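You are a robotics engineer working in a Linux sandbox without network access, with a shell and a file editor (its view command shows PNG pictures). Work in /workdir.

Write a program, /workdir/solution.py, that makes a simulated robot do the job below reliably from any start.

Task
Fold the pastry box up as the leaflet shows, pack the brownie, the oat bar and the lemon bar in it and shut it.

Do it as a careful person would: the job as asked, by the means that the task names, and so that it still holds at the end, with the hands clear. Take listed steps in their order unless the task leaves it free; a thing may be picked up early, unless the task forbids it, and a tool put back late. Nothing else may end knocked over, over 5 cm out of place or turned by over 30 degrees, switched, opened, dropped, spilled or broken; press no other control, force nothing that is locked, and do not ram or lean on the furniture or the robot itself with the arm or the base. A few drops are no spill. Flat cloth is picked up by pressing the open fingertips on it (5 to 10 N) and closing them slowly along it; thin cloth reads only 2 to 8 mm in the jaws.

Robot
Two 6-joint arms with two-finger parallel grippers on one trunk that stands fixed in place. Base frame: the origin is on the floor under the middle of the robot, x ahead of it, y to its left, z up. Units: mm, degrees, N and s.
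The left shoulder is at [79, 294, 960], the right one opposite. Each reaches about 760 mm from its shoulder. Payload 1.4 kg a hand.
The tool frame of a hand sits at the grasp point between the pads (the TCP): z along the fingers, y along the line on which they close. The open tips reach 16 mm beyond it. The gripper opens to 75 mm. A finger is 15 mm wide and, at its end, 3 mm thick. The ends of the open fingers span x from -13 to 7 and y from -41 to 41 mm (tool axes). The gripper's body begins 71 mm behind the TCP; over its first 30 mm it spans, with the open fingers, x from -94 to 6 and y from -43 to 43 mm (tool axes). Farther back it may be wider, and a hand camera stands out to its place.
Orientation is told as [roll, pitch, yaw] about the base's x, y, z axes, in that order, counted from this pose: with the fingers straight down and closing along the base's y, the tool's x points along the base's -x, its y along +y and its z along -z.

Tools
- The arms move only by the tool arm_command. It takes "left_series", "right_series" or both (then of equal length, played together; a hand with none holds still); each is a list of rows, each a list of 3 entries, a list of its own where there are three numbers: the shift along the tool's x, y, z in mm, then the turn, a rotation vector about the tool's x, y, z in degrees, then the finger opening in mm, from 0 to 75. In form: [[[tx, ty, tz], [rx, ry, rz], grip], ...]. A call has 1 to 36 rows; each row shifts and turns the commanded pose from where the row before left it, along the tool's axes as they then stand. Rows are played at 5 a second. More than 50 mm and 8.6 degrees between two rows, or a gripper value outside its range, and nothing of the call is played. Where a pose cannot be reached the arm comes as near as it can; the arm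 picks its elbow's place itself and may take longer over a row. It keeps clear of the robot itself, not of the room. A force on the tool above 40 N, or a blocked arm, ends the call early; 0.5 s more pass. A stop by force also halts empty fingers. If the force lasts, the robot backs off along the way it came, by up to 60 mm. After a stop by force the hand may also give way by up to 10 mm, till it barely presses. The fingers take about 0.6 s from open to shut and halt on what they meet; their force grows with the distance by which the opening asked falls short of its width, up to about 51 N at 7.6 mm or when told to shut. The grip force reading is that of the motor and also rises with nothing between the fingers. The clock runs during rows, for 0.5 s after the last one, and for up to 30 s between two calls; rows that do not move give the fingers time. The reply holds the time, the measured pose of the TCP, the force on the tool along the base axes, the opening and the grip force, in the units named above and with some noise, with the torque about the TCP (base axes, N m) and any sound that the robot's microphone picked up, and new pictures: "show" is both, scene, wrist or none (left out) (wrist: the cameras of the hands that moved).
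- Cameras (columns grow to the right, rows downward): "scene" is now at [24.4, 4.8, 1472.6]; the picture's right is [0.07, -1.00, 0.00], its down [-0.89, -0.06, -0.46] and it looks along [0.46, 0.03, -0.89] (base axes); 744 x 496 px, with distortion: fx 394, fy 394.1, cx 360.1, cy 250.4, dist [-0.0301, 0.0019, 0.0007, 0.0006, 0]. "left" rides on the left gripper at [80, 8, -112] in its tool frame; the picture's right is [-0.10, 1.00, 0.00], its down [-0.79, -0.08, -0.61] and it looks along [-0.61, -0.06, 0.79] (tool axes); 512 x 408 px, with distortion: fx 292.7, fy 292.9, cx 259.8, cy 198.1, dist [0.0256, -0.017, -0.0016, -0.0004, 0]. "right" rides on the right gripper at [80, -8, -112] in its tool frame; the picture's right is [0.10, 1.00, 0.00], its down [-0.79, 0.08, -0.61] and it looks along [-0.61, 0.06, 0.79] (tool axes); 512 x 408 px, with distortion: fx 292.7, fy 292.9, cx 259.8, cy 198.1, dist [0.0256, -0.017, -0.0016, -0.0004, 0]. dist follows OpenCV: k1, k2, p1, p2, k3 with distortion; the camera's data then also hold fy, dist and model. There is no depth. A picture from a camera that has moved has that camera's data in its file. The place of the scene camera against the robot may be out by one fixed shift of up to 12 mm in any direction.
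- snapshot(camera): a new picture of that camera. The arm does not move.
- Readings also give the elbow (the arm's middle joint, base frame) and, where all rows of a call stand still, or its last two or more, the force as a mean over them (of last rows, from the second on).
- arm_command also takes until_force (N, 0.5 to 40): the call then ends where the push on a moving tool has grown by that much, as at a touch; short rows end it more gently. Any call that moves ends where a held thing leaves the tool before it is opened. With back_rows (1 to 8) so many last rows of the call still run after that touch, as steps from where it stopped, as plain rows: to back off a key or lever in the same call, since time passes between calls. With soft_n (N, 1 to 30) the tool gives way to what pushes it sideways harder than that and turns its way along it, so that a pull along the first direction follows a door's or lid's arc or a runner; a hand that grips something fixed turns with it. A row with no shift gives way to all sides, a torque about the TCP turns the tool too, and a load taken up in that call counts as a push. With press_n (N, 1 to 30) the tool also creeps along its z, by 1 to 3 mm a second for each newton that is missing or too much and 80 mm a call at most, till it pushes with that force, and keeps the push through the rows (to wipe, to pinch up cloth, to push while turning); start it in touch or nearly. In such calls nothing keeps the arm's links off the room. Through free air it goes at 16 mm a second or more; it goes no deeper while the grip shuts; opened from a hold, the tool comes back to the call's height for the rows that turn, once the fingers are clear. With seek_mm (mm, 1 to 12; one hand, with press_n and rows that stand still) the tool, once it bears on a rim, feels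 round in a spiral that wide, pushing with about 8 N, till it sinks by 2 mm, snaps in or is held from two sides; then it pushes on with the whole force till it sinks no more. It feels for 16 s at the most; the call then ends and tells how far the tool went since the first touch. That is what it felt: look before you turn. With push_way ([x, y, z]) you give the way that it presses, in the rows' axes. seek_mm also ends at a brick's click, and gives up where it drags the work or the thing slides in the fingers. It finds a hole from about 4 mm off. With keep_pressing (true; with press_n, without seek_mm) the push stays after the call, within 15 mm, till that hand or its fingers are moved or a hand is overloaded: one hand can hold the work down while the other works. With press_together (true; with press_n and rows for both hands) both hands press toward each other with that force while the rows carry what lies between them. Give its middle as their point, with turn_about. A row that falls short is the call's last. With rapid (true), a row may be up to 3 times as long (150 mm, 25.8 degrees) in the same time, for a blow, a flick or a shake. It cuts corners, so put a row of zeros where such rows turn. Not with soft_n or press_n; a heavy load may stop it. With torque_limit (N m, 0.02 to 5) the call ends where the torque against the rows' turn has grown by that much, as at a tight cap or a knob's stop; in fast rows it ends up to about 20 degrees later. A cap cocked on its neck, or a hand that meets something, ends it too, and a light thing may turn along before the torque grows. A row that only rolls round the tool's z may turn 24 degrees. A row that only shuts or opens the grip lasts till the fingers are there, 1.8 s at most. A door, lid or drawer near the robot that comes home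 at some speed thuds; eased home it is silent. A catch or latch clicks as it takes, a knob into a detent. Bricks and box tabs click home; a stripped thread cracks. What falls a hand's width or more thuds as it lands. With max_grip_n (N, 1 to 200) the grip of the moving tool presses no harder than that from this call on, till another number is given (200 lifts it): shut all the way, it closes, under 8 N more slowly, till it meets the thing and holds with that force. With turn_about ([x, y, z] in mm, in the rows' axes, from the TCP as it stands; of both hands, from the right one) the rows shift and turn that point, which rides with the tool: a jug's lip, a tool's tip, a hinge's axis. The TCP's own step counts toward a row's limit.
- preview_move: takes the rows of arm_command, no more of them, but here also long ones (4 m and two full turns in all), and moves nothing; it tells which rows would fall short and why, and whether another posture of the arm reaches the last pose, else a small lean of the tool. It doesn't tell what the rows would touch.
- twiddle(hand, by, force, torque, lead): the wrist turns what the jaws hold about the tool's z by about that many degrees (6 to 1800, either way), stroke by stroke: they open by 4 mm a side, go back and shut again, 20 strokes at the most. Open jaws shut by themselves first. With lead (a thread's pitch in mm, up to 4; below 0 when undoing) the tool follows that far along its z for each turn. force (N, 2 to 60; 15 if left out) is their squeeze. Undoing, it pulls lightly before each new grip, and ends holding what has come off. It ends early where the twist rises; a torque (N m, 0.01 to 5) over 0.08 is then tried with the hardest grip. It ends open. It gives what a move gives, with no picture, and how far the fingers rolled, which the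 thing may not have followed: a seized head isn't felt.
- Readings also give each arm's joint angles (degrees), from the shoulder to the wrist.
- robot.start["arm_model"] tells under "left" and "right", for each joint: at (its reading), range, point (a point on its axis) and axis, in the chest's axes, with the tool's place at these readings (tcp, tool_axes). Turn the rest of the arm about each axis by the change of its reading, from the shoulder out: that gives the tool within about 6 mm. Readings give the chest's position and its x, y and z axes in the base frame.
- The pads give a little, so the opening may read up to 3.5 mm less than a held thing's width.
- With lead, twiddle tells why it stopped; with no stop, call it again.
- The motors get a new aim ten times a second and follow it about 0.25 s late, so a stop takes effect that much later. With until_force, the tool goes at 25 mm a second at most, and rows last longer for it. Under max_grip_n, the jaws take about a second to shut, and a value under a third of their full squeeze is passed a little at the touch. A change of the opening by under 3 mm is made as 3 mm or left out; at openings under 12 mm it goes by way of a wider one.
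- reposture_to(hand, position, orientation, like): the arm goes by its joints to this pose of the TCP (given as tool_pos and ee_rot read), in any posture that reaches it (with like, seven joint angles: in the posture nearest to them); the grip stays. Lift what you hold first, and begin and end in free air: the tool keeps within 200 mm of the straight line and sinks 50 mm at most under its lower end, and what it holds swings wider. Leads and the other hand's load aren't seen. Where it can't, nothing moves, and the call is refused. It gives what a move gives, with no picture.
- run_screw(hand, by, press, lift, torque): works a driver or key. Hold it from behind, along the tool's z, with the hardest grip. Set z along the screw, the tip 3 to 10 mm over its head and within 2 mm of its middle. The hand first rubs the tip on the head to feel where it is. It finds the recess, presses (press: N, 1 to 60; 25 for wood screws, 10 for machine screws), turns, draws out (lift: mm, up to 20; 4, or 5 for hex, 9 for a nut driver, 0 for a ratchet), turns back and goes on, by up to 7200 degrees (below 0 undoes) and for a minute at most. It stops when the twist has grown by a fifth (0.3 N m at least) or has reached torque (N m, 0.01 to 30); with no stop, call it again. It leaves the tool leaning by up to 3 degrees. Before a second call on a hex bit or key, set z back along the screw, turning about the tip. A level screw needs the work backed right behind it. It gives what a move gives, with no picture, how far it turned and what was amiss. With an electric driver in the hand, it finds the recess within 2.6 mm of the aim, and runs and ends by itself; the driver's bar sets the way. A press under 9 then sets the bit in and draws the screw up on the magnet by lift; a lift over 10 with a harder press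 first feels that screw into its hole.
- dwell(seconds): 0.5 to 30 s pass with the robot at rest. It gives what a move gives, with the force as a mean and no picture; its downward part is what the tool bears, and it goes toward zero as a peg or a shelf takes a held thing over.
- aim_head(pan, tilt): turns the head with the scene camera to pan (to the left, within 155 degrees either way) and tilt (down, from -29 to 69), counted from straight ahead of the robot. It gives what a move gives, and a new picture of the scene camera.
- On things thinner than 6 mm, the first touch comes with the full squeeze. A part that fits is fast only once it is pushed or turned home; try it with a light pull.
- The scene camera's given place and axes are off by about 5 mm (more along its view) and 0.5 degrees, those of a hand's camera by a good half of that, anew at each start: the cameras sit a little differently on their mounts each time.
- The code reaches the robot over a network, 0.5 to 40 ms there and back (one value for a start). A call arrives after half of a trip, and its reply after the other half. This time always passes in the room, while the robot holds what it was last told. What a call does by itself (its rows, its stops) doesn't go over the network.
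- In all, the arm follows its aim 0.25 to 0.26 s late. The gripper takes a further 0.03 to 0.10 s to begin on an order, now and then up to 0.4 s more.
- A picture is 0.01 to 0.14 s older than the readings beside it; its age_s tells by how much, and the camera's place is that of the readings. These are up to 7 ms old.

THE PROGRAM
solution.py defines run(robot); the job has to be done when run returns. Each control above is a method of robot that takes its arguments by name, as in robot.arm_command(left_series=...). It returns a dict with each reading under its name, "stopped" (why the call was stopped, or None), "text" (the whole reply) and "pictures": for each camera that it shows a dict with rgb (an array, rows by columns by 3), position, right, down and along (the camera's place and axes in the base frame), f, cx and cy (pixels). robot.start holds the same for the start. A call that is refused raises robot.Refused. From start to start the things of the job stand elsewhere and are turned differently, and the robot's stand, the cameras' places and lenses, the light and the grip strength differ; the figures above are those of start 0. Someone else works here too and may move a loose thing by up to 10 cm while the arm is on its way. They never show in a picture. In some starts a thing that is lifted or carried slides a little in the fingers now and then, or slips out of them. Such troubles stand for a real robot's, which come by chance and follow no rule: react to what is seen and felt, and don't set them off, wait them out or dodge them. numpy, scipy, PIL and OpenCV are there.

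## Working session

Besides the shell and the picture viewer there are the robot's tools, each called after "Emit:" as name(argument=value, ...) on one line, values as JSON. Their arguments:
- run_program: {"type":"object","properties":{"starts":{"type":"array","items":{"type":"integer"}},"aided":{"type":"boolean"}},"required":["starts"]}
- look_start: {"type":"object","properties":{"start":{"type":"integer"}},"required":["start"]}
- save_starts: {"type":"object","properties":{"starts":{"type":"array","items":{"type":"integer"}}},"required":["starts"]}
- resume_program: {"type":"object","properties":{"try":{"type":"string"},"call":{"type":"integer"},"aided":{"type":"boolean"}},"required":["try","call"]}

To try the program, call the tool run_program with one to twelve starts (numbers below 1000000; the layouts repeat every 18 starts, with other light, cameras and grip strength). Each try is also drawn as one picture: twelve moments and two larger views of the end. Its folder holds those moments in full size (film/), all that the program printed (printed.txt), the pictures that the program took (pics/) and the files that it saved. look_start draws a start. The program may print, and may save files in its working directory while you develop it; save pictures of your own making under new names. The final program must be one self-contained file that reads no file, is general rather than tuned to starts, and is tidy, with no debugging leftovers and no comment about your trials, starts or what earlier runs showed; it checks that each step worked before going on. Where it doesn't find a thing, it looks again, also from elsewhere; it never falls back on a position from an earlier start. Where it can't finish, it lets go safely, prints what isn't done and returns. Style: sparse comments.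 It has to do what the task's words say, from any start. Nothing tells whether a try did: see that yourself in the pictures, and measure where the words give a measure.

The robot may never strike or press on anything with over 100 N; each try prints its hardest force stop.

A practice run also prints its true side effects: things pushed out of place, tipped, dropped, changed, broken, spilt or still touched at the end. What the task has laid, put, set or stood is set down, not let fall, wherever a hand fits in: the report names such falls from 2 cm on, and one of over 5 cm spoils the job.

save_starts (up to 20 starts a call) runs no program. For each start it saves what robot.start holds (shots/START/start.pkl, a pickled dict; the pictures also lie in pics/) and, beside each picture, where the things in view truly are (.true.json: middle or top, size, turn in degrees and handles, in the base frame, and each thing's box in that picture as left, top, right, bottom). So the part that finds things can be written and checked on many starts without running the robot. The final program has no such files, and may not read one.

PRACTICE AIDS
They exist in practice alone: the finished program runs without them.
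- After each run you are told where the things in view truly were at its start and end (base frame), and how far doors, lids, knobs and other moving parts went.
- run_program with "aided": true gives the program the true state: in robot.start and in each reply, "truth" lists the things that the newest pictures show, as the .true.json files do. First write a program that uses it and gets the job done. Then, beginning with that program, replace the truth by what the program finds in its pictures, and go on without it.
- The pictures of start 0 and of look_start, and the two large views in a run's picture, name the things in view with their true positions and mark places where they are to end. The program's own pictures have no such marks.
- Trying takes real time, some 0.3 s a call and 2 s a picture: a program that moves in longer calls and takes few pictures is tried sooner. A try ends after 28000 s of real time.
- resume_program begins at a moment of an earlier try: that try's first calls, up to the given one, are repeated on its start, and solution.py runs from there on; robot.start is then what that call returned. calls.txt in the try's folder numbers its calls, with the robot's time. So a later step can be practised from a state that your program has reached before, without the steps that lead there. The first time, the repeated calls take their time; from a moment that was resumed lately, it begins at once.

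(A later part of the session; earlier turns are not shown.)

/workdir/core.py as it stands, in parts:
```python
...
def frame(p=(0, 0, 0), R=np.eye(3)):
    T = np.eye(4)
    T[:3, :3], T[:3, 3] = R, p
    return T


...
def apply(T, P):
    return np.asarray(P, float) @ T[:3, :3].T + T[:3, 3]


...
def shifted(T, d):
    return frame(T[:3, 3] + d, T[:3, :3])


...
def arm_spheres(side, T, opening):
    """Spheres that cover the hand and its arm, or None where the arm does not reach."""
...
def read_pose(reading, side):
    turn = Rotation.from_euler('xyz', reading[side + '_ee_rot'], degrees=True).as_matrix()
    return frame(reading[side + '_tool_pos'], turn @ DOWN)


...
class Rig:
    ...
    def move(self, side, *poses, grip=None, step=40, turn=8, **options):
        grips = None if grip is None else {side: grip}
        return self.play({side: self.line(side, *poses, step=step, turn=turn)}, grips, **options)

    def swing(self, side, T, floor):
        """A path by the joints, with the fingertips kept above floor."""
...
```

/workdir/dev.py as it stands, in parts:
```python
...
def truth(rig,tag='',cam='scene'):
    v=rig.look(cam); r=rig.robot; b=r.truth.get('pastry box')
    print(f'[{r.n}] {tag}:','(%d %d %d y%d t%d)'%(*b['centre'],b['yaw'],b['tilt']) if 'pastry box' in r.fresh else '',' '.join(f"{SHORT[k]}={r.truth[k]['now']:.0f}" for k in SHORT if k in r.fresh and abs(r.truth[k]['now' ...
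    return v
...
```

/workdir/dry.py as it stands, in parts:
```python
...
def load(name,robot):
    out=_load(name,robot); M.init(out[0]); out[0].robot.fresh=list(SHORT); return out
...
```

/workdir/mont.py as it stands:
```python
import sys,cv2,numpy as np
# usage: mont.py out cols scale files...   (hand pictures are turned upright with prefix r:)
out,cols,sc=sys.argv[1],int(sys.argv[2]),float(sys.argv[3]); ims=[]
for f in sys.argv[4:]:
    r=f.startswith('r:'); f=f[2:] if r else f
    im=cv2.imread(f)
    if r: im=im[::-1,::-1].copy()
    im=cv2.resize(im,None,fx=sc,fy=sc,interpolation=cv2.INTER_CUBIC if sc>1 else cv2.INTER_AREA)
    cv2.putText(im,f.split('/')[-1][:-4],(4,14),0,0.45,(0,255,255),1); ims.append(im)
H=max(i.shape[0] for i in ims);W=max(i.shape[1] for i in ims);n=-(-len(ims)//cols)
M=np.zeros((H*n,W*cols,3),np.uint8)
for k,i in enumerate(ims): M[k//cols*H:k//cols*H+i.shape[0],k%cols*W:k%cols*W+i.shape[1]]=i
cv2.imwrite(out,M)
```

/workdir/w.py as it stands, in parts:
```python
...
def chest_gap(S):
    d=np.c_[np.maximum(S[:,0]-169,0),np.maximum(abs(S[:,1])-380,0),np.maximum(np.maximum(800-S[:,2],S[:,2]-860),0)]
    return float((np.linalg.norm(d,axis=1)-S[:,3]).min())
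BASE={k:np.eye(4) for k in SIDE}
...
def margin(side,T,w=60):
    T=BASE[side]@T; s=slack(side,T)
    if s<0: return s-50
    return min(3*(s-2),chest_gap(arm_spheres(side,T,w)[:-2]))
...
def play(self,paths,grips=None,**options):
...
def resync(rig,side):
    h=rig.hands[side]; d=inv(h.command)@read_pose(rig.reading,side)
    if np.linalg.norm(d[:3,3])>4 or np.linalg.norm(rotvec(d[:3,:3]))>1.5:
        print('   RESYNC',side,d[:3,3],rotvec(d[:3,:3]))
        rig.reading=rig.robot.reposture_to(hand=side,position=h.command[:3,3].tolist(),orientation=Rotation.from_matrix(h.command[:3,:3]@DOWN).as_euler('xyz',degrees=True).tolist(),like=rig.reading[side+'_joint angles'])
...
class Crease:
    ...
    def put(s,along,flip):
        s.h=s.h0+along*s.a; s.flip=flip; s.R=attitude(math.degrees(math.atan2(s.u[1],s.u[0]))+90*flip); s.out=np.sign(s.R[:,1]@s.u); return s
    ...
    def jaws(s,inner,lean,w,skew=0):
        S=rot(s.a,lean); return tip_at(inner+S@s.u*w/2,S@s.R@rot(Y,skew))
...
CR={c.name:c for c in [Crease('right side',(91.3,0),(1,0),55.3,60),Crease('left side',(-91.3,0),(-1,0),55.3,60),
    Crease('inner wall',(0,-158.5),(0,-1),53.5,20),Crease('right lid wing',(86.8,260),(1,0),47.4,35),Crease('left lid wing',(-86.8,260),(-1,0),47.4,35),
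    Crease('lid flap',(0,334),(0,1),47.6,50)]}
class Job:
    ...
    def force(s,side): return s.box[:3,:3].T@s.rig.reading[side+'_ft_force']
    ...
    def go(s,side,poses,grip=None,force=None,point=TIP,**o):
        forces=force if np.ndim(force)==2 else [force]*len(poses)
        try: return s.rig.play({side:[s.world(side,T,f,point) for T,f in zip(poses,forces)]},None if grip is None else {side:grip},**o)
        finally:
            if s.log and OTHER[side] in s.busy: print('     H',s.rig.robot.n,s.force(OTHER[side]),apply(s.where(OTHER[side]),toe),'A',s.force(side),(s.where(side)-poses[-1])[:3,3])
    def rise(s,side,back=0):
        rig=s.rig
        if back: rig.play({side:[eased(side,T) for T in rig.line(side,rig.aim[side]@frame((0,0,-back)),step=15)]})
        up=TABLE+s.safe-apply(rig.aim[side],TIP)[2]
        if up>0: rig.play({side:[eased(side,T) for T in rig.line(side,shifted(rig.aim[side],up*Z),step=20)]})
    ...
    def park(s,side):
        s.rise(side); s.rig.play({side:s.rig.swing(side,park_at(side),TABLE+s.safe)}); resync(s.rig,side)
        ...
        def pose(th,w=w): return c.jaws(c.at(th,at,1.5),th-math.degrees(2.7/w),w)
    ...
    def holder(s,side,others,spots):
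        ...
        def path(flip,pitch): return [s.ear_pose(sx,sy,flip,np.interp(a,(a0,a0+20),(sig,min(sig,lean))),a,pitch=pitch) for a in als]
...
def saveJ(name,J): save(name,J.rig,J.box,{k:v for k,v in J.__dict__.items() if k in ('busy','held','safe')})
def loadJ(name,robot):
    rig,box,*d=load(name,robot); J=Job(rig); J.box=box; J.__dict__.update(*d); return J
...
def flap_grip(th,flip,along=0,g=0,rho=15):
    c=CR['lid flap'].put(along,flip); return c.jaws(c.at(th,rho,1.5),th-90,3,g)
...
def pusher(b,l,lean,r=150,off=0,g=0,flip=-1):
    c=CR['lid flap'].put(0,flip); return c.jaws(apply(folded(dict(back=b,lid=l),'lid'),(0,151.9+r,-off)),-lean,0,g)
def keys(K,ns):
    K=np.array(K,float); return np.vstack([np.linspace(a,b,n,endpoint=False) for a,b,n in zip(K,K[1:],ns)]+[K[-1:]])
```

Emit:
resume_program(try="067_start15", call=525, aided=true)

```text
start 15: the program ran to its end; ended at 1045 s after 38 calls; force stops 0; side effects: none; picture: runs/068_start15/film.png
truly, at the start (base frame, mm): pastry box middle [379.0, -87.0, 741.0], turned 9.0 degrees; brownie middle [605.0, -350.0, 752.0], turned 143.0 degrees; pastry box inside top [378.0, -85.0, 743.0], turned 9.0 degrees; oat bar middle [507.0, -350.0, 751.0], turned 73.0 degrees; lemon bar middle [574.0, -503.0, 750.0], turned -17.0 degrees; pastry box left back ear middle [242.0, 17.0, 741.0], turned to 0.0 degrees (shut 90.0, open 0.0); pastry box back wall middle [360.0, 36.0, 741.0], turned to -0.0 degrees (shut 90.0, open 0.0); pastry box left side middle [261.0, -104.0, 741.0], turned to -0.0 degrees (shut 90.0, open 0.0); pastry box left lid wing middle [234.0, 141.0, 741.0], turned to 0.0 degrees (shut 90.0, open 0.0); pastry box lid middle [342.0, 154.0, 741.0], turned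 to 0.0 degrees (shut 90.0, open 0.0); pastry box right back ear middle [478.0, 53.0, 741.0], turned to 0.0 degrees (shut 90.0, open 0.0); pastry box inner wall middle [406.0, -270.0, 741.0], turned to -0.0 degrees (shut 90.0, open 0.0); pastry box left front ear middle [279.0, -226.0, 741.0], turned to -0.0 degrees (shut 90.0, open 0.0); pastry box right side middle [496.0, -69.0, 741.0], turned to 0.0 degrees (shut 90.0, open 0.0); pastry box wall top middle [402.0, -240.0, 741.0], turned to -0.0 degrees (shut 90.0, open 0.0); pastry box front wall middle [397.0, -209.0, 741.0], turned to -0.0 degrees (shut 90.0, open 0.0)
truly, at the end (base frame, mm): pastry box middle [360.0, -56.0, 741.0], turned 6.0 degrees; brownie middle [605.0, -350.0, 752.0], turned 143.0 degrees; pastry box inside top [360.0, -54.0, 743.0], turned 6.0 degrees; oat bar middle [507.0, -350.0, 751.0], turned 73.0 degrees; lemon bar middle [574.0, -503.0, 750.0], turned -17.0 degrees; pastry box wall top middle [370.0, -149.0, 797.0], turned to 84.9 degrees (shut 90.0, open 0.0); pastry box inner wall middle [369.0, -145.0, 770.0], turned to 94.3 degrees (shut 90.0, open 0.0); pastry box front wall middle [370.0, -152.0, 769.0], turned to 89.5 degrees (shut 90.0, open 0.0); pastry box right side middle [451.0, -46.0, 769.0], turned to 89.2 degrees (shut 90.0, open 0.0); pastry box left side middle [268.0, -65.0, 769.0], turned to 89.2 degrees (shut 90.0, open 0.0); pastry box right back ear middle [412.0, 47.0, 769.0], turned to 84.4 degrees (shut 90.0, open 0.0); pastry box left back ear middle [287.0, 33.0, 769.0], turned to 84.4 degrees (shut 90.0, open 0.0); pastry box back wall middle [347.0, 63.0, 757.0], turned to 33.6 degrees (shut 90.0, open 0.0); pastry box lid middle [337.0, 155.0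, 831.0], turned to 6.8 degrees (shut 90.0, open 0.0); pastry box right lid wing middle [427.0, 154.0, 850.0], turned to 84.1 degrees (shut 90.0, open 0.0); pastry box left lid wing middle [250.0, 135.0, 850.0], turned to 84.4 degrees (shut 90.0, open 0.0)
truly, parts that move: pastry box left back ear turns from 90 (shut) to 0 (open) degrees: 0 at the start, 0 to 86.6 on the way, 84.4 at the end; pastry box back wall turns from 90 (shut) to 0 (open) degrees: -0 at the start, -0 to 90.4 on the way, 33.6 at the end; pastry box left side turns from 90 (shut) to 0 (open) degrees: -0 at the start, -0 to 89.2 on the way, 89.2 at the end; pastry box left lid wing turns from 90 (shut) to 0 (open) degrees: 0 at the start, 0 to 84.4 on the way, 84.4 at the end; pastry box lid turns from 90 (shut) to 0 (open) degrees: 0 at the start, 0 to 24.3 on the way, 6.8 at the end; pastry box right back ear turns from 90 (shut) to 0 (open) degrees: 0 at the start, 0 to 90 on the way, 84.4 at the end; pastry box inner wall turns from 90 (shut) to 0 (open) degrees: -0 at the start, -0 to 94.3 on the way, 94.3 at the end; pastry box left front ear turns from 90 (shut) to 0 (open) degrees: -0 at the start, -0 to -0 on the way, -0 at the end
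41 y6 t0) Ls=89 Rs=89 LBe=85 RBe=85 FW=90 WT=85 IW=94 BW=35 lid=7 Lw=84 flap=89
     [('l', 0.0, array([ 1.2, -0.4,  1.2]), array([ 0.8, -0.7,  0.7])), ('r', 0.0, array([ 2.8, -3.5,  9.4]), array([-0.6,  5.2,  7.7]))]
CHECKPOINT holder call 541
[543] (90, 30, 55, 0, 140): (360 -56 741 y6 t0) Ls=89 Rs=89 LBe=84 RBe=84 FW=90 WT=85 IW=94 BW=34 lid=7 Lw=84 Rw=84
     [('l', 0.0, array([-1.5,  1.9,  0.4]), array([-2. , -0.3,  0.5])), ('r', 0.0, array([ 1.7, -1.9,  8.6]), array([-0.7,  5.2,  7.7]))]
[545] (90, 55, 48, 0, 130): (360 -56 741 y6 t0) Ls=89 Rs=89 RBe=84 FW=90 WT=85 IW=94 BW=34 lid=7 Lw=84 Rw=84 flap=91
     [('l', 0.0, array([-1.2,  1.4,  0.6]), array([0.3, 1.1, 0.3])), ('r', 0.0, array([ 1.8, -2.1,  9.1]), array([-0.7,  5.2,  7.7]))]
[547] (86, 74, 42, 0, 125): (360 -56 741 y6 t0) Ls=89 Rs=89 LBe=84 RBe=84 FW=90 WT=85 IW=94 BW=34 lid=7 Lw=84 Rw=84
     [('l', 0.0, array([-1.3,  1. ,  1.9]), array([0. , 0.4, 0.9])), ('r', 0.0, array([ 1.8, -1.6,  9.1]), array([-0.7,  5.3,  7.7]))]
[549] (82, 84, 38, 0, 120): (360 -56 741 y6 t0) Ls=89 Rs=89 LBe=84 RBe=84 FW=90 WT=85 IW=94 BW=34 lid=7 Lw=84 Rw=84
     [('l', 0.0, array([-0.4,  2. , -0.2]), array([ 0.7, -0.7,  0.1])), ('r', 0.0, array([ 2.2, -2.1,  8.3]), array([-0.7,  5.3,  7.7]))]
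[551] (84, 88, 35, 0, 120): (360 -56 741 y6 t0) Ls=89 Rs=89 LBe=84 RBe=84 FW=90 WT=85 IW=94 BW=34 lid=7 Lw=84 Rw=84
     [('l', 0.0, array([-0.5,  1.5,  0.1]), array([ 0.4, -0.2,  0.8])), ('r', 0.0, array([ 1.9, -2.5,  9.8]), array([-0.7,  5.3,  7.7]))]
[553] (88, 90, 35, 0, 120): (360 -56 741 y6 t0) Ls=89 Rs=89 LBe=84 RBe=84 FW=90 WT=85 IW=94 BW=34 lid=7 Lw=84 Rw=84
     [('l', 0.0, array([-2. ,  2.3,  0.5]), array([-0.9,  0.3,  0.2])), ('r', 0.0, array([ 1.4, -1.6,  9.8]), array([-0.7,  5.3,  7.7]))]
[559] pressed: (360 -56 741 y6 t0) Ls=89 Rs=89 LBe=84 RBe=84 FW=90 WT=85 IW=94 BW=34 lid=7 Lw=84 Rw=84
     [('l', 0.0, array([ 1.7, -2.7, -2.1]), array([-0.1,  0.4,  1.4])), ('r', 0.0, array([0.4, 0.7, 1.2]), array([-0.2,  1.1,  0.7]))]
CHECKPOINT pressed call 559
[561] off: (360 -56 741 y6 t0) Ls=89 Rs=89 LBe=84 RBe=84 FW=90 WT=85 IW=94 BW=34 lid=7 Lw=84 Rw=84
     [('l', 0.0, array([ 1.3, -0. , -0.8]), array([ 1. ,  0.9, -1.3])), ('r', 0.0, array([1.4, 0.5, 1.3]), array([-0.4,  1.1,  0.6]))]
[563] later: (360 -56 741 y6 t0) Ls=89 Rs=89 LBe=84 RBe=84 FW=90 WT=85 IW=94 BW=34 lid=7 Lw=84 Rw=84
     [('l', 0.0, array([ 1.3, -0. , -0.8]), array([ 1. ,  0.9, -1.3])), ('r', 0.0, array([1.4, 0.5, 1.3]), array([-0.4,  1.1,  0.6]))]
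```

```bash
cd /workdir; head -8 runs/068_start15/printed.txt | cut -c1-200; ls runs/068_start15/pics/*.png | head -4 | xargs python3 mont.py v/a.png 2 0.8
```

```text
[528] hold: (360 -56 742 y6 t0) Ls=89 Rs=89 RBe=90 FW=90 WT=86 IW=94 BW=90 lid=24 Lw=84 Rw=84 flap=89
     [('l', 0.0, array([-1.8,  2.5, -0.2]), array([-0.8,  0.2,  0.4])), ('r', 8.7, array([-0. , -1.4,  0.2]), array([-1.1, -2.7, -2.1]))]
[530] back: (360 -56 742 y6 t0) Ls=89 Rs=89 LBe=87 FW=90 WT=86 IW=94 BW=51 lid=11 Lw=84 Rw=84 flap=89
     [('l', 0.0, array([-1. ,  0.6,  1.6]), array([ 1.5, -0.3,  1.1])), ('r', 8.7, array([ 0.7, -0.3,  0.4]), array([-1.2, -2.5, -2.1]))]
[533] free: (360 -55 741 y6 t0) Ls=89 Rs=89 LBe=87 FW=90 WT=85 IW=94 BW=51 lid=11 Lw=84 Rw=84 flap=89
   RESYNC right [-21.2 -12.4  18.7] [ 0.  -0.2  0.4]
[541] holder: (360 -56 741 y6 t0) Ls=89 Rs=89 LBe=85 RBe=85 FW=90 WT=85 IW=94 BW=35 lid=7 Lw=84 flap=89
     [('l', 0.0, array([ 1.2, -0.4,  1.2]), array([ 0.8, -0.7,  0.7])), ('r', 0.0, array([ 2.8, -3.5,  9.4]), array([-0.6,  5.2,  7.7]))]
```

View /workdir/v/a.png

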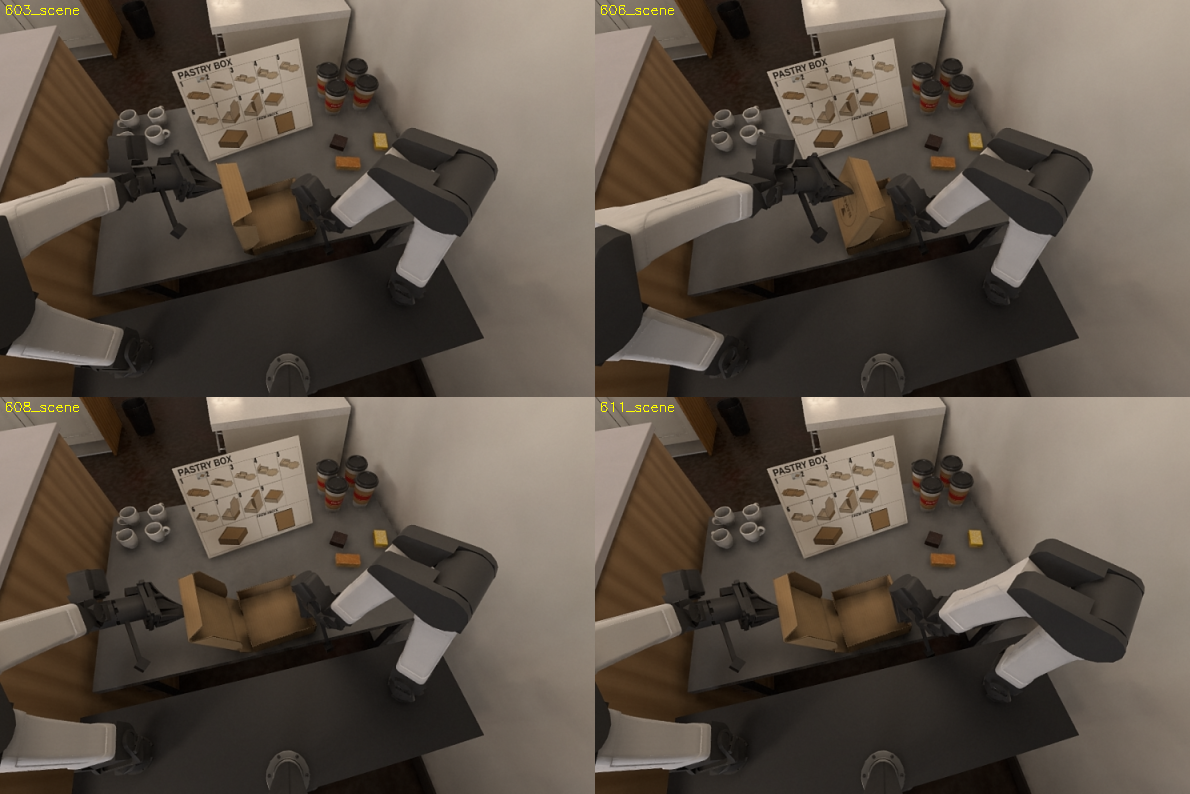

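```bash
cd /workdir; cat > solution.py <<'E'
import sys; sys.path.insert(0,'/workdir')
from w import *
def run(robot):
    J=loadJ('holder',robot); R,L='right','left'
    def rep(t):
        truth(J.rig,t); print('    ',[(k[0],J.force(k)) for k in SIDE])
    Q=lambda b,l,lean,off=0,r=150: pusher(b,l,lean,r,off,-12)
    H=CR['inner wall'].put(0,1).jaws(vec(0,-92.5,57),-32,0)
    last=(34,7,72,18,150); T=Q(*last); J.busy.add(R)
    J.rig.play({L:J.rig.swing(L,J.box@T@frame((0,0,-70)),900)},{L:0}); resync(J.rig,L); J.go(L,[T@frame((0,0,-d)) for d in (70,55,40,30,20,10,0,0)]); rep('under')
    for k in ((60,15,68,0,150),(90,30,55,0,140),(90,55,48,0,130),(86,74,42,0,125),(82,84,38,0,120),(84,88,35,0,120),(88,90,35,0,120)):
        J.go(L,[Q(*x) for x in keys([last,k],[10])]); rep(k); last=k
        if k[1]==55: saveJ('ajar',J)
    J.go(R,[H,shifted(H,3*Z)]); J.rise(R); J.park(R)
    J.go(L,[Q(90,90,35,0,120)]*5,force=[-10*Z*k/4 for k in range(5)]); J.rig.robot.dwell(seconds=3); rep('pressed'); saveJ('pressed',J)
    J.go(L,[Q(90,90,35,d,120) for d in range(0,80,4)]); rep('off'); J.rig.robot.dwell(seconds=10); rep('later')
E
python3 dry.py | cut -c1-150 | grep -v "^     \[("
```

```text
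(save) ajar
(save) pressed
```

Emit:
resume_program(try="068_start15", call=541, aided=true)

```text
start 15: the program crashed; ended at 1005 s after 1 calls; force stops 0; side effects: bake box roll is still touched; picture: runs/069_start15/film.png
truly, at the start (base frame, mm): pastry box middle [379.0, -87.0, 741.0], turned 9.0 degrees; brownie middle [605.0, -350.0, 752.0], turned 143.0 degrees; pastry box inside top [378.0, -85.0, 743.0], turned 9.0 degrees; oat bar middle [507.0, -350.0, 751.0], turned 73.0 degrees; lemon bar middle [574.0, -503.0, 750.0], turned -17.0 degrees; pastry box left back ear middle [242.0, 17.0, 741.0], turned to 0.0 degrees (shut 90.0, open 0.0); pastry box back wall middle [360.0, 36.0, 741.0], turned to -0.0 degrees (shut 90.0, open 0.0); pastry box left side middle [261.0, -104.0, 741.0], turned to -0.0 degrees (shut 90.0, open 0.0); pastry box left lid wing middle [234.0, 141.0, 741.0], turned to 0.0 degrees (shut 90.0, open 0.0); pastry box lid middle [342.0, 154.0, 741.0], turned to 0.0 degrees (shut 90.0, open 0.0); pastry box right back ear middle [478.0, 53.0, 741.0], turned to 0.0 degrees (shut 90.0, open 0.0); pastry box inner wall middle [406.0, -270.0, 741.0], turned to -0.0 degrees (shut 90.0, open 0.0); pastry box left front ear middle [279.0, -226.0, 741.0], turned to -0.0 degrees (shut 90.0, open 0.0); pastry box right side middle [496.0, -69.0, 741.0], turned to 0.0 degrees (shut 90.0, open 0.0); pastry box wall top middle [402.0, -240.0, 741.0], turned to -0.0 degrees (shut 90.0, open 0.0); pastry box front wall middle [397.0, -209.0, 741.0], turned to -0.0 degrees (shut 90.0, open 0.0)
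truly, at the end (base frame, mm): pastry box middle [359.0, -54.0, 741.0], turned 6.0 degrees; pastry box inside top [359.0, -53.0, 743.0], turned 6.0 degrees; oat bar middle [507.0, -350.0, 751.0], turned 73.0 degrees; lemon bar middle [574.0, -503.0, 750.0], turned -17.0 degrees; pastry box wall top middle [369.0, -147.0, 797.0], turned to 84.9 degrees (shut 90.0, open 0.0); pastry box front wall middle [370.0, -151.0, 769.0], turned to 89.5 degrees (shut 90.0, open 0.0); pastry box inner wall middle [369.0, -144.0, 770.0], turned to 94.3 degrees (shut 90.0, open 0.0); pastry box lid flap middle [332.0, 209.0, 911.0], turned to 88.7 degrees (shut 90.0, open 0.0); pastry box right side middle [451.0, -45.0, 769.0], turned to 89.2 degrees (shut 90.0, open 0.0); pastry box left side middle [268.0, -64.0, 769.0], turned to 89.2 degrees (shut 90.0, open 0.0); pastry box lid middle [337.0, 155.0, 833.0], turned to 6.8 degrees (shut 90.0, open 0.0); pastry box left lid wing middle [250.0, 134.0, 852.0], turned to 84.4 degrees (shut 90.0, open 0.0); pastry box right lid wing middle [427.0, 153.0, 852.0], turned to 84.1 degrees (shut 90.0, open 0.0); pastry box right back ear middle [412.0, 48.0, 769.0], turned to 84.6 degrees (shut 90.0, open 0.0); pastry box left back ear middle [287.0, 35.0, 769.0], turned to 84.6 degrees (shut 90.0, open 0.0); pastry box back wall middle [347.0, 64.0, 757.0], turned to 34.5 degrees (shut 90.0, open 0.0)
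truly, parts that move: pastry box left back ear turns from 90 (shut) to 0 (open) degrees: 0 at the start, 0 to 84.6 on the way, 84.6 at the end; pastry box back wall turns from 90 (shut) to 0 (open) degrees: -0 at the start, -0 to 90.4 on the way, 34.5 at the end; pastry box left side turns from 90 (shut) to 0 (open) degrees: -0 at the start, -0 to 89.2 on the way, 89.2 at the end; pastry box left lid wing turns from 90 (shut) to 0 (open) degrees: 0 at the start, 0 to 84.4 on the way, 84.4 at the end; pastry box lid turns from 90 (shut) to 0 (open) degrees: 0 at the start, 0 to 24.3 on the way, 6.8 at the end; pastry box right back ear turns from 90 (shut) to 0 (open) degrees: 0 at the start, 0 to 88.1 on the way, 84.6 at the end; pastry box inner wall turns from 90 (shut) to 0 (open) degrees: -0 at the start, -0 to 94.3 on the way, 94.3 at the end; pastry box left front ear turns from 90 (shut) to 0 (open) degrees: -0 at the start, -0 to 90 on the way, 89.6 at the end
  [542] stopped stopped in row 11 (left hand): the arm was blocked; the commanded pose is now the measured one
  [542] the left forearm leant on something, up to 12 N 
  [542] stops so far 1
Traceback (most recent call last):
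  File "solution.py", line 10, in run
    J.rig.play({L:J.rig.swing(L,J.box@T@frame((0,0,-70)),900)},{L:0}); resync(J.rig,L); J.go(L,[T@frame((0,0,-d)) for d in (70,55,40,30,20,10,0,0)]); rep('under')
    ~~~~~~~~~~^^^^^^^^^^^^^^^^^^^^^^^^^^^^^^^^^^^^^^^^^^^^^^^^^^^^^^^
  File "/workdir/w.py", line 61, in play
    raise Failed(why)
core.Failed: stopped in row 11 (left hand): the arm was blocked; the commanded pose is now the measured one
```

```bash
cd /workdir; python3 - <<'E'
import pickle
from w import *
n,rig,(box,d)=pickle.load(open('ck/holder.pkl','rb'))
for k in SIDE: BASE[k]=inv(rig.hands[k].base)
for g in (-12,-24,-36):
  for lean in (72,64):
    for d in (0,35,70):
        T=box@pusher(34,7,lean,150,18,g)@frame((0,0,-d)); S=arm_spheres('left',T,0); i=(S[:,1]+S[:,3]).argmax(); print(g,lean,d,round(margin('left',T,0)),S[i],apply(T,TIP))
n,rig,(box,d)=pickle.load(open('ck/creased.pkl','rb'))
for a in (0,60,90,120,152):
    T=box@flap_grip(a,-1,-30,-12); S=arm_spheres('left',T,0); i=(S[:,1]+S[:,3]).argmax(); print(a,S[i],chest_gap(S[:-2]),S[-10:,2].min())
E
python3 mont.py v/a.png 1 1.5 runs/069_start15/film/11*
```

```text
-12 72 0 25 [364.5 405.2 913.7  42. ] [334.1 212.  856.1]
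-12 72 35 27 [348.8 440.5 908.1  42. ] [323.3 243.5 866.6]
-12 72 70 34 [336.7 477.2 994.5  45. ] [312.5 275.1 877.2]
-12 64 0 37 [365.9 393.9 942.7  42. ] [334.1 212.  856.1]
-12 64 35 46 [353.2 428.5 946.6  42. ] [323.5 241.7 871.1]
-12 64 70 58 [338.  461.6 951.8  42. ] [312.9 271.5 886.1]
-24 72 0 7 [318.6 396.9 938.   42. ] [334.1 212.  856.1]
-24 72 35 15 [304.7 433.7 930.5  42. ] [316.6 240.6 865.9]
-24 72 70 25 [282.4 466.9 918.8  42. ] [299.1 269.3 875.8]
-24 64 0 18 [321.4 386.2 959.9  42. ] [334.1 212.  856.1]
-24 64 35 31 [306.1 420.2 962.9  42. ] [316.8 239.  870.1]
-24 64 70 45 [286.9 453.4 962.6  42. ] [299.5 266.  884.1]
-36 72 0 -4 [269.5 377.7 948.4  42. ] [334.1 212.  856.1]
-36 72 35 5 [251.8 410.3 949.9  42. ] [310.7 236.5 864.8]
-36 72 70 14 [233.3 446.9 937.7  42. ] [287.3 261.  873.6]
-36 64 0 4 [274.8 368.8 968.   42. ] [334.1 212.  856.1]
-36 64 35 16 [255.3 398.9 974.3  42. ] [310.8 235.  868.5]
-36 64 70 29 [234.8 431.9 973.5  42. ] [287.6 258.  880.9]
0 [381.4 523.7 741.5  45. ] 55.11105822136348 695.5
60 [374.9 393.5 923.3  42. ] 28.672054550520045 923.2932666530385
90 [ 164.9  292.5 1209.9   60. ] 37.245770202361356 953.6978597458032
120 [ 142.7  265.7 1072.2   45. ] 42.4698125010257 914.3651651746153
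152 [ 172.6  225.7 1024.9   45. ] 47.75363069502197 807.0166292019974
```

View /workdir/v/a.png

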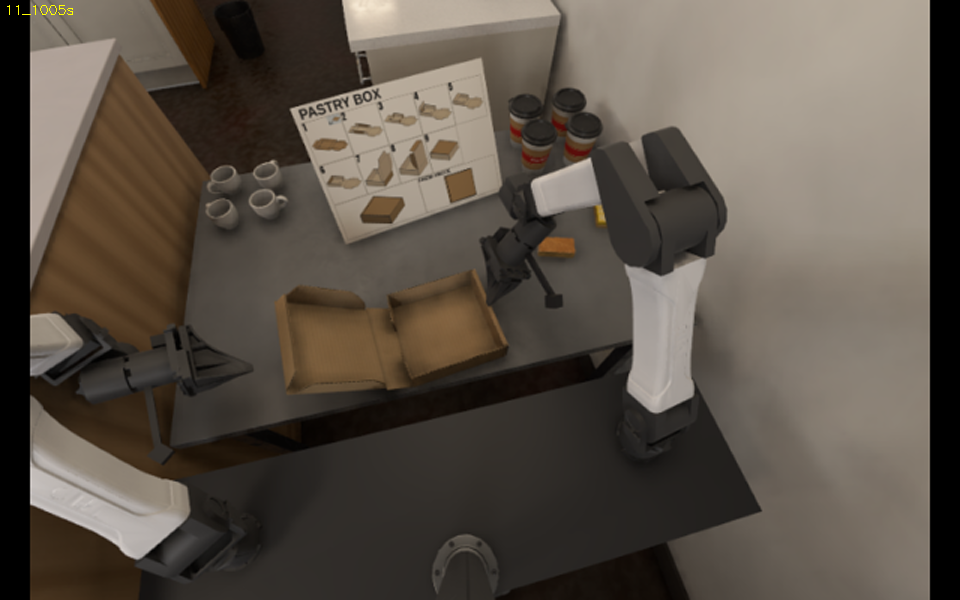

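```bash
cd /workdir; python3 - <<'E'
s=open('solution.py').read()
s=s.replace("last=(34,7,72,18,150)","last=(34,7,66,18,150)")
s=s.replace("J.rig.play({L:J.rig.swing(L,J.box@T@frame((0,0,-70)),900)},{L:0}); resync(J.rig,L); J.go(L,[T@frame((0,0,-d)) for d in (70,55,40,30,20,10,0,0)])","U=J.box@T@frame((0,0,-38)); V=shifted(U,(0,-60,150)); J.rig.move(L,V,grip=0); resync(J.rig,L); J.rig.move(L,shifted(U,60*Z),U,step=20); J.go(L,[T@frame((0,0,-d)) for d in (30,20,10,0,0)])")
open('solution.py','w').write(s)
E
python3 dry.py | cut -c1-150 | grep -v "^     \[("
```

```text
(save) ajar
(save) pressed
```

Emit:
resume_program(try="068_start15", call=541, aided=true)

```text
start 15: the program crashed; ended at 1024 s after 15 calls; force stops 1, the hardest at 40 N; side effects: bake box roll is still touched; bake box lid is still touched; picture: runs/070_start15/film.png
truly, at the start (base frame, mm): pastry box middle [379.0, -87.0, 741.0], turned 9.0 degrees; brownie middle [605.0, -350.0, 752.0], turned 143.0 degrees; pastry box inside top [378.0, -85.0, 743.0], turned 9.0 degrees; oat bar middle [507.0, -350.0, 751.0], turned 73.0 degrees; lemon bar middle [574.0, -503.0, 750.0], turned -17.0 degrees; pastry box left back ear middle [242.0, 17.0, 741.0], turned to 0.0 degrees (shut 90.0, open 0.0); pastry box back wall middle [360.0, 36.0, 741.0], turned to -0.0 degrees (shut 90.0, open 0.0); pastry box left side middle [261.0, -104.0, 741.0], turned to -0.0 degrees (shut 90.0, open 0.0); pastry box left lid wing middle [234.0, 141.0, 741.0], turned to 0.0 degrees (shut 90.0, open 0.0); pastry box lid middle [342.0, 154.0, 741.0], turned to 0.0 degrees (shut 90.0, open 0.0); pastry box right back ear middle [478.0, 53.0, 741.0], turned to 0.0 degrees (shut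 90.0, open 0.0); pastry box inner wall middle [406.0, -270.0, 741.0], turned to -0.0 degrees (shut 90.0, open 0.0); pastry box left front ear middle [279.0, -226.0, 741.0], turned to -0.0 degrees (shut 90.0, open 0.0); pastry box right side middle [496.0, -69.0, 741.0], turned to 0.0 degrees (shut 90.0, open 0.0); pastry box wall top middle [402.0, -240.0, 741.0], turned to -0.0 degrees (shut 90.0, open 0.0); pastry box front wall middle [397.0, -209.0, 741.0], turned to -0.0 degrees (shut 90.0, open 0.0)
truly, at the end (base frame, mm): pastry box middle [360.0, -57.0, 741.0], turned 6.0 degrees; pastry box inside top [360.0, -55.0, 743.0], turned 6.0 degrees; oat bar middle [507.0, -350.0, 751.0], turned 73.0 degrees; lemon bar middle [574.0, -503.0, 750.0], turned -17.0 degrees; pastry box lid flap middle [369.0, -140.0, 816.0], turned to 96.3 degrees (shut 90.0, open 0.0); pastry box wall top middle [370.0, -150.0, 797.0], turned to 85.2 degrees (shut 90.0, open 0.0); pastry box lid middle [359.0, -49.0, 818.0], turned to 76.7 degrees (shut 90.0, open 0.0); pastry box front wall middle [370.0, -153.0, 769.0], turned to 89.5 degrees (shut 90.0, open 0.0); pastry box inner wall middle [369.0, -146.0, 770.0], turned to 94.0 degrees (shut 90.0, open 0.0); pastry box right front ear middle [432.0, -143.0, 769.0], turned to 89.6 degrees (shut 90.0, open 0.0); pastry box right lid wing middle [447.0, -48.0, 797.0], turned to 87.8 degrees (shut 90.0, open 0.0); pastry box left lid wing middle [273.0, -67.0, 797.0], turned to 87.8 degrees (shut 90.0, open 0.0); pastry box right side middle [451.0, -47.0, 769.0], turned to 89.2 degrees (shut 90.0, open 0.0); pastry box left side middle [268.0, -66.0, 769.0], turned to 89.1 degrees (shut 90.0, open 0.0); pastry box back wall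 middle [349.0, 39.0, 769.0], turned to 90.0 degrees (shut 90.0, open 0.0); pastry box right back ear middle [412.0, 43.0, 769.0], turned to 89.6 degrees (shut 90.0, open 0.0)
truly, parts that move: pastry box left back ear turns from 90 (shut) to 0 (open) degrees: 0 at the start, 0 to 84.6 on the way, 84.6 at the end; pastry box back wall turns from 90 (shut) to 0 (open) degrees: -0 at the start, -0 to 90.5 on the way, 90 at the end; pastry box left side turns from 90 (shut) to 0 (open) degrees: -0 at the start, -0 to 89.2 on the way, 89.1 at the end; pastry box left lid wing turns from 90 (shut) to 0 (open) degrees: 0 at the start, 0 to 87.8 on the way, 87.8 at the end; pastry box lid turns from 90 (shut) to 0 (open) degrees: 0 at the start, 0 to 76.7 on the way, 76.7 at the end; pastry box right back ear turns from 90 (shut) to 0 (open) degrees: 0 at the start, 0 to 90 on the way, 89.6 at the end; pastry box inner wall turns from 90 (shut) to 0 (open) degrees: -0 at the start, -0 to 94.3 on the way, 94 at the end; pastry box left front ear turns from 90 (shut) to 0 (open) degrees: -0 at the start, -0 to -0 on the way, -0 at the end
[545] under: (360 -56 741 y6 t0) Ls=89 Rs=89 RFe=90 RBe=85 FW=90 WT=85 IW=94 BW=35 lid=7 Lw=84 Rw=84 flap=89
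     [('l', array([ 0.5,  1.8, -0.3])), ('r', array([ 2.3, -2. ,  9.7]))]
[547] (60, 15, 68, 0, 150): (360 -56 741 y6 t0) Ls=89 Rs=89 RFe=90 RBe=88 FW=90 WT=85 IW=94 BW=63 lid=11 Lw=84 Rw=84 flap=89
     [('l', array([-0.8,  0.5, -0.8])), ('r', array([ 2. , -2.2,  9.3]))]
[549] (90, 30, 55, 0, 140): (360 -56 742 y6 t0) Ls=89 Rs=89 RFe=90 RBe=90 FW=90 WT=85 IW=94 BW=90 lid=29 Lw=84 Rw=84 flap=89
     [('l', array([-2.6,  3. ,  0.8])), ('r', array([ 1.4, -2.1,  9.2]))]
[551] (90, 55, 48, 0, 130): (360 -56 741 y6 t0) Ls=89 Rs=89 RFe=90 RBe=90 FW=90 WT=85 IW=94 BW=90 lid=54 Lw=87 Rw=87 flap=89
     [('l', array([-1.7,  1.5,  1.6])), ('r', array([ 1.9, -1.5,  9.9]))]
CHECKPOINT ajar call 551
[553] (86, 74, 42, 0, 125): (360 -56 741 y6 t0) Ls=89 Rs=89 RFe=90 RBe=90 FW=90 WT=85 IW=94 BW=90 lid=68 Lw=88 Rw=88 flap=89
     [('l', array([-1.2,  1.6,  0.9])), ('r', array([ 1.5, -2.2,  8.5]))]
[555] (82, 84, 38, 0, 120): (360 -56 741 y6 t0) Ls=89 Rs=89 RFe=90 RBe=90 FW=90 WT=85 IW=94 BW=90 lid=70 Lw=88 Rw=88 flap=89
     [('l', array([-2.3,  8.6, 10.9])), ('r', array([ 1. , -2.5,  9.8]))]
  [556] stopped stopped in row 11 (left hand): the force on the tool passed its limit at 40 N (the readings are from after the stop); the commanded pose is now the measured one
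  [556] stops so far 1, the hardest at 40 N
Traceback (most recent call last):
  File "solution.py", line 12, in run
    J.go(L,[Q(*x) for x in keys([last,k],[10])]); rep(k); last=k
    ~~~~^^^^^^^^^^^^^^^^^^^^^^^^^^^^^^^^^^^^^^^^
  File "/workdir/w.py", line 102, in go
    try: return s.rig.play({side:[s.world(side,T,f,point) for T,f in zip(poses,forces)]},None if grip is None else {side:grip},**o)
                ~~~~~~~~~~^^^^^^^^^^^^^^^^^^^^^^^^^^^^^^^^^^^^^^^^^^^^^^^^^^^^^^^^^^^^^^^^^^^^^^^^^^^^^^^^^^^^^^^^^^^^^^^^^^^^^^^^^
  File "/workdir/w.py", line 61, in play
    raise Failed(why)
core.Failed: stopped in row 11 (left hand): the force on the tool passed its limit at 40 N (the readings are from after the stop); the commanded pose is now the measured one
```

```bash
cd /workdir
cat >> w.py <<'E'
def adopt(J,robot,n):
    J.rig.reading=robot.start; J.rig.robot.n=n
    for k,h in J.rig.hands.items(): h.command=read_pose(robot.start,k); J.rig.aim[k]=J.rig.pose(k)
E
cat > solution.py <<'E'
import sys; sys.path.insert(0,'/workdir')
from w import *
def run(robot):
    J=loadJ('ajar',robot); R,L='right','left'
    if robot.start['time']>0: adopt(J,robot,556)
    def rep(t):
        truth(J.rig,t); print('    ',[(k[0],J.force(k)) for k in SIDE])
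    Q=lambda b,l,lean,off=0,r=150: pusher(b,l,lean,r,off,-12)
    rep('now'); J.rig.move(L,J.box@Q(90,77,36,0,120),step=3)
    J.rig.move(R,shifted(J.rig.aim[R],J.box[:3,:3]@vec(0,-12,3)),step=3); J.park(R); rep('free')
    J.go(L,[Q(90,l,35,0,120) for l in np.linspace(77,90,14)]); rep('down')
    J.go(L,[Q(90,90,35,0,120)]*5,force=[-10*Z*k/4 for k in range(5)]); J.rig.robot.dwell(seconds=3); rep('pressed'); saveJ('pressed',J)
    J.go(L,[Q(90,90,35,d,120) for d in range(0,80,4)]); rep('off'); J.rig.robot.dwell(seconds=10); rep('later')
E
python3 dry.py | cut -c1-150 | grep -v "^     \[("
```

```text
(save) pressed
```

Emit:
resume_program(try="070_start15", call=556, aided=true)

```text
start 15: the program ran to its end; ended at 1054 s after 15 calls; force stops 1, the hardest at 40 N; side effects: none; picture: runs/071_start15/film.png
truly, at the start (base frame, mm): pastry box middle [379.0, -87.0, 741.0], turned 9.0 degrees; brownie middle [605.0, -350.0, 752.0], turned 143.0 degrees; pastry box inside top [378.0, -85.0, 743.0], turned 9.0 degrees; oat bar middle [507.0, -350.0, 751.0], turned 73.0 degrees; lemon bar middle [574.0, -503.0, 750.0], turned -17.0 degrees; pastry box left back ear middle [242.0, 17.0, 741.0], turned to 0.0 degrees (shut 90.0, open 0.0); pastry box back wall middle [360.0, 36.0, 741.0], turned to -0.0 degrees (shut 90.0, open 0.0); pastry box left side middle [261.0, -104.0, 741.0], turned to -0.0 degrees (shut 90.0, open 0.0); pastry box left lid wing middle [234.0, 141.0, 741.0], turned to 0.0 degrees (shut 90.0, open 0.0); pastry box lid middle [342.0, 154.0, 741.0], turned to 0.0 degrees (shut 90.0, open 0.0); pastry box right back ear middle [478.0, 53.0, 741.0], turned to 0.0 degrees (shut 90.0, open 0.0); pastry box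 inner wall middle [406.0, -270.0, 741.0], turned to -0.0 degrees (shut 90.0, open 0.0); pastry box left front ear middle [279.0, -226.0, 741.0], turned to -0.0 degrees (shut 90.0, open 0.0); pastry box right side middle [496.0, -69.0, 741.0], turned to 0.0 degrees (shut 90.0, open 0.0); pastry box wall top middle [402.0, -240.0, 741.0], turned to -0.0 degrees (shut 90.0, open 0.0); pastry box front wall middle [397.0, -209.0, 741.0], turned to -0.0 degrees (shut 90.0, open 0.0)
truly, at the end (base frame, mm): pastry box middle [359.0, -56.0, 742.0], turned 6.0 degrees; brownie middle [605.0, -350.0, 752.0], turned 143.0 degrees; pastry box inside top [359.0, -54.0, 743.0], turned 6.0 degrees; oat bar middle [507.0, -350.0, 751.0], turned 73.0 degrees; lemon bar middle [574.0, -503.0, 750.0], turned -17.0 degrees; pastry box lid middle [358.0, -49.0, 803.0], turned to 88.6 degrees (shut 90.0, open 0.0); pastry box wall top middle [369.0, -149.0, 797.0], turned to 85.2 degrees (shut 90.0, open 0.0); pastry box lid flap middle [368.0, -141.0, 786.0], turned to 90.2 degrees (shut 90.0, open 0.0); pastry box left lid wing middle [272.0, -63.0, 781.0], turned to 88.1 degrees (shut 90.0, open 0.0); pastry box right lid wing middle [446.0, -44.0, 781.0], turned to 88.0 degrees (shut 90.0, open 0.0); pastry box inner wall middle [369.0, -145.0, 770.0], turned to 94.0 degrees (shut 90.0, open 0.0); pastry box front wall middle [369.0, -152.0, 769.0], turned to 89.5 degrees (shut 90.0, open 0.0); pastry box left side middle [268.0, -66.0, 769.0], turned to 89.5 degrees (shut 90.0, open 0.0); pastry box right side middle [450.0, -46.0, 769.0], turned to 89.5 degrees (shut 90.0, open 0.0); pastry box right front ear middle [431.0, -142.0, 769.0], turned to 89.6 degrees (shut 90.0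, open 0.0); pastry box back wall middle [349.0, 41.0, 769.0], turned to 87.4 degrees (shut 90.0, open 0.0)
truly, parts that move: pastry box left back ear turns from 90 (shut) to 0 (open) degrees: 0 at the start, 0 to 89.4 on the way, 89.4 at the end; pastry box back wall turns from 90 (shut) to 0 (open) degrees: -0 at the start, -0 to 90.5 on the way, 87.4 at the end; pastry box left side turns from 90 (shut) to 0 (open) degrees: -0 at the start, -0 to 89.5 on the way, 89.5 at the end; pastry box left lid wing turns from 90 (shut) to 0 (open) degrees: 0 at the start, 0 to 88.1 on the way, 88.1 at the end; pastry box lid turns from 90 (shut) to 0 (open) degrees: 0 at the start, 0 to 91.6 on the way, 88.6 at the end; pastry box right back ear turns from 90 (shut) to 0 (open) degrees: 0 at the start, 0 to 90 on the way, 90 at the end; pastry box inner wall turns from 90 (shut) to 0 (open) degrees: -0 at the start, -0 to 94.3 on the way, 94 at the end; pastry box left front ear turns from 90 (shut) to 0 (open) degrees: -0 at the start, -0 to -0 on the way, -0 at the end
[557] now: (360 -57 741 y6 t0) Ls=89 Rs=89 RFe=90 RBe=90 FW=90 WT=85 IW=94 BW=90 lid=77 Lw=88 Rw=88 flap=96
     [('l', array([ 1.6, -1.4,  0.4])), ('r', array([-0.9,  0.5,  0.2]))]
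  [558] stops so far 1, the hardest at 40 N
  [559] stops so far 1, the hardest at 40 N
  [560] stops so far 1, the hardest at 40 N
  [561] stops so far 1, the hardest at 40 N
[562] free: (360 -57 741 y6 t0) Ls=89 Rs=89 RFe=90 RBe=90 FW=90 WT=85 IW=94 BW=90 lid=77 Lw=88 Rw=88 flap=96
     [('l', array([0.5, 1.9, 1.4])), ('r', array([1.8, 0.1, 1.2]))]
  [563] stops so far 1, the hardest at 40 N
[564] down: (360 -57 741 y6 t0) Ls=89 Rs=89 RFe=90 RBe=90 FW=90 WT=85 IW=94 BW=90 lid=90 Lw=88 Rw=88 flap=90
     [('l', array([-0.9,  0.2,  1.7])), ('r', array([0.2, 0.5, 0. ]))]
  [565] stops so far 1, the hardest at 40 N
  [566] stops so far 1, the hardest at 40 N
[567] pressed: (359 -56 741 y6 t0) Ls=90 Rs=90 RFe=90 RBe=90 FW=90 WT=85 IW=94 BW=90 lid=92 Lw=88 Rw=88 flap=90
     [('l', array([ 0.6,  2. , 10.4])), ('r', array([0.8, 0.3, 0.8]))]
CHECKPOINT pressed call 567
  [568] stops so far 1, the hardest at 40 N
[569] off: (359 -56 742 y6 t0) Ls=90 Rs=90 RFe=90 LBe=89 FW=90 WT=85 IW=94 BW=87 lid=89 Lw=88 Rw=88 flap=90
     [('l', array([ 2.7, -2.5, -1.1])), ('r', array([0.2, 0.3, 0.2]))]
  [570] stops so far 1, the hardest at 40 N
[571] later: (359 -56 742 y6 t0) Ls=90 Rs=90 RFe=90 LBe=89 FW=90 WT=85 IW=94 BW=87 lid=89 Lw=88 Rw=88 flap=90
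     [('l', array([ 2.7, -2.5, -1.1])), ('r', array([0.2, 0.3, 0.2]))]
```

```bash
cd /workdir
cat ortho_all.py
```

```text
from dev import *
import json
ims=[]
for s in range(18):
    st=pickle.load(open(f'shots/{s}/start.pkl','rb')); v=View(st['pictures']['scene'])
    cell=4.4
    gy,gx=np.meshgrid(np.arange(850,-650,-cell),np.arange(1150,-50,-cell))
    im=sample(v.rgb,v.pixels(np.stack([gx,gy,np.full_like(gx,740)],-1)),cv2.BORDER_CONSTANT)[...,::-1].copy()
    im=np.clip(im*1.4,0,255).astype(np.uint8)
    px=lambda p:(int((850-p[1])/cell),int((1150-p[0])/cell))
    th={}
    for cam in ('left','right','scene'):
        for t in json.load(open(f'shots/{s}/pics/000_{cam}.true.json'))['things']: th[t['name']]=t
    b=th['pastry box']; B=frame((*b['centre'][:2],740),rot(Z,b['yaw']))
    cv2.polylines(im,[np.array([px(p) for p in apply(B,np.c_[OUTLINE,np.zeros(len(OUTLINE))])])],True,(0,255,0),1)
    for n,t in th.items():
        if 'leaflet' in n:
            F=frame((*t['centre'][:2],740),rot(Z,t['yaw'])); cv2.polylines(im,[np.array([px(p) for p in apply(F,[(210,96,0),(-210,96,0),(-210,-96,0),(210,-96,0)])])],True,(255,255,0),1)
    cv2.line(im,px((155,380)),px((155,-380)),(0,0,255),1)
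    for y in (300,-300): cv2.circle(im,px((60,y)),int(475/cell),(255,0,255),1)
    cv2.putText(im,str(s),(3,14),0,0.5,(0,255,255),1); ims.append(im)
for k in (0,1): cv2.imwrite(f'v/o{k}.png',np.vstack([np.hstack(ims[9*k+3*r:9*k+3*r+3]) for r in range(3)]))
```

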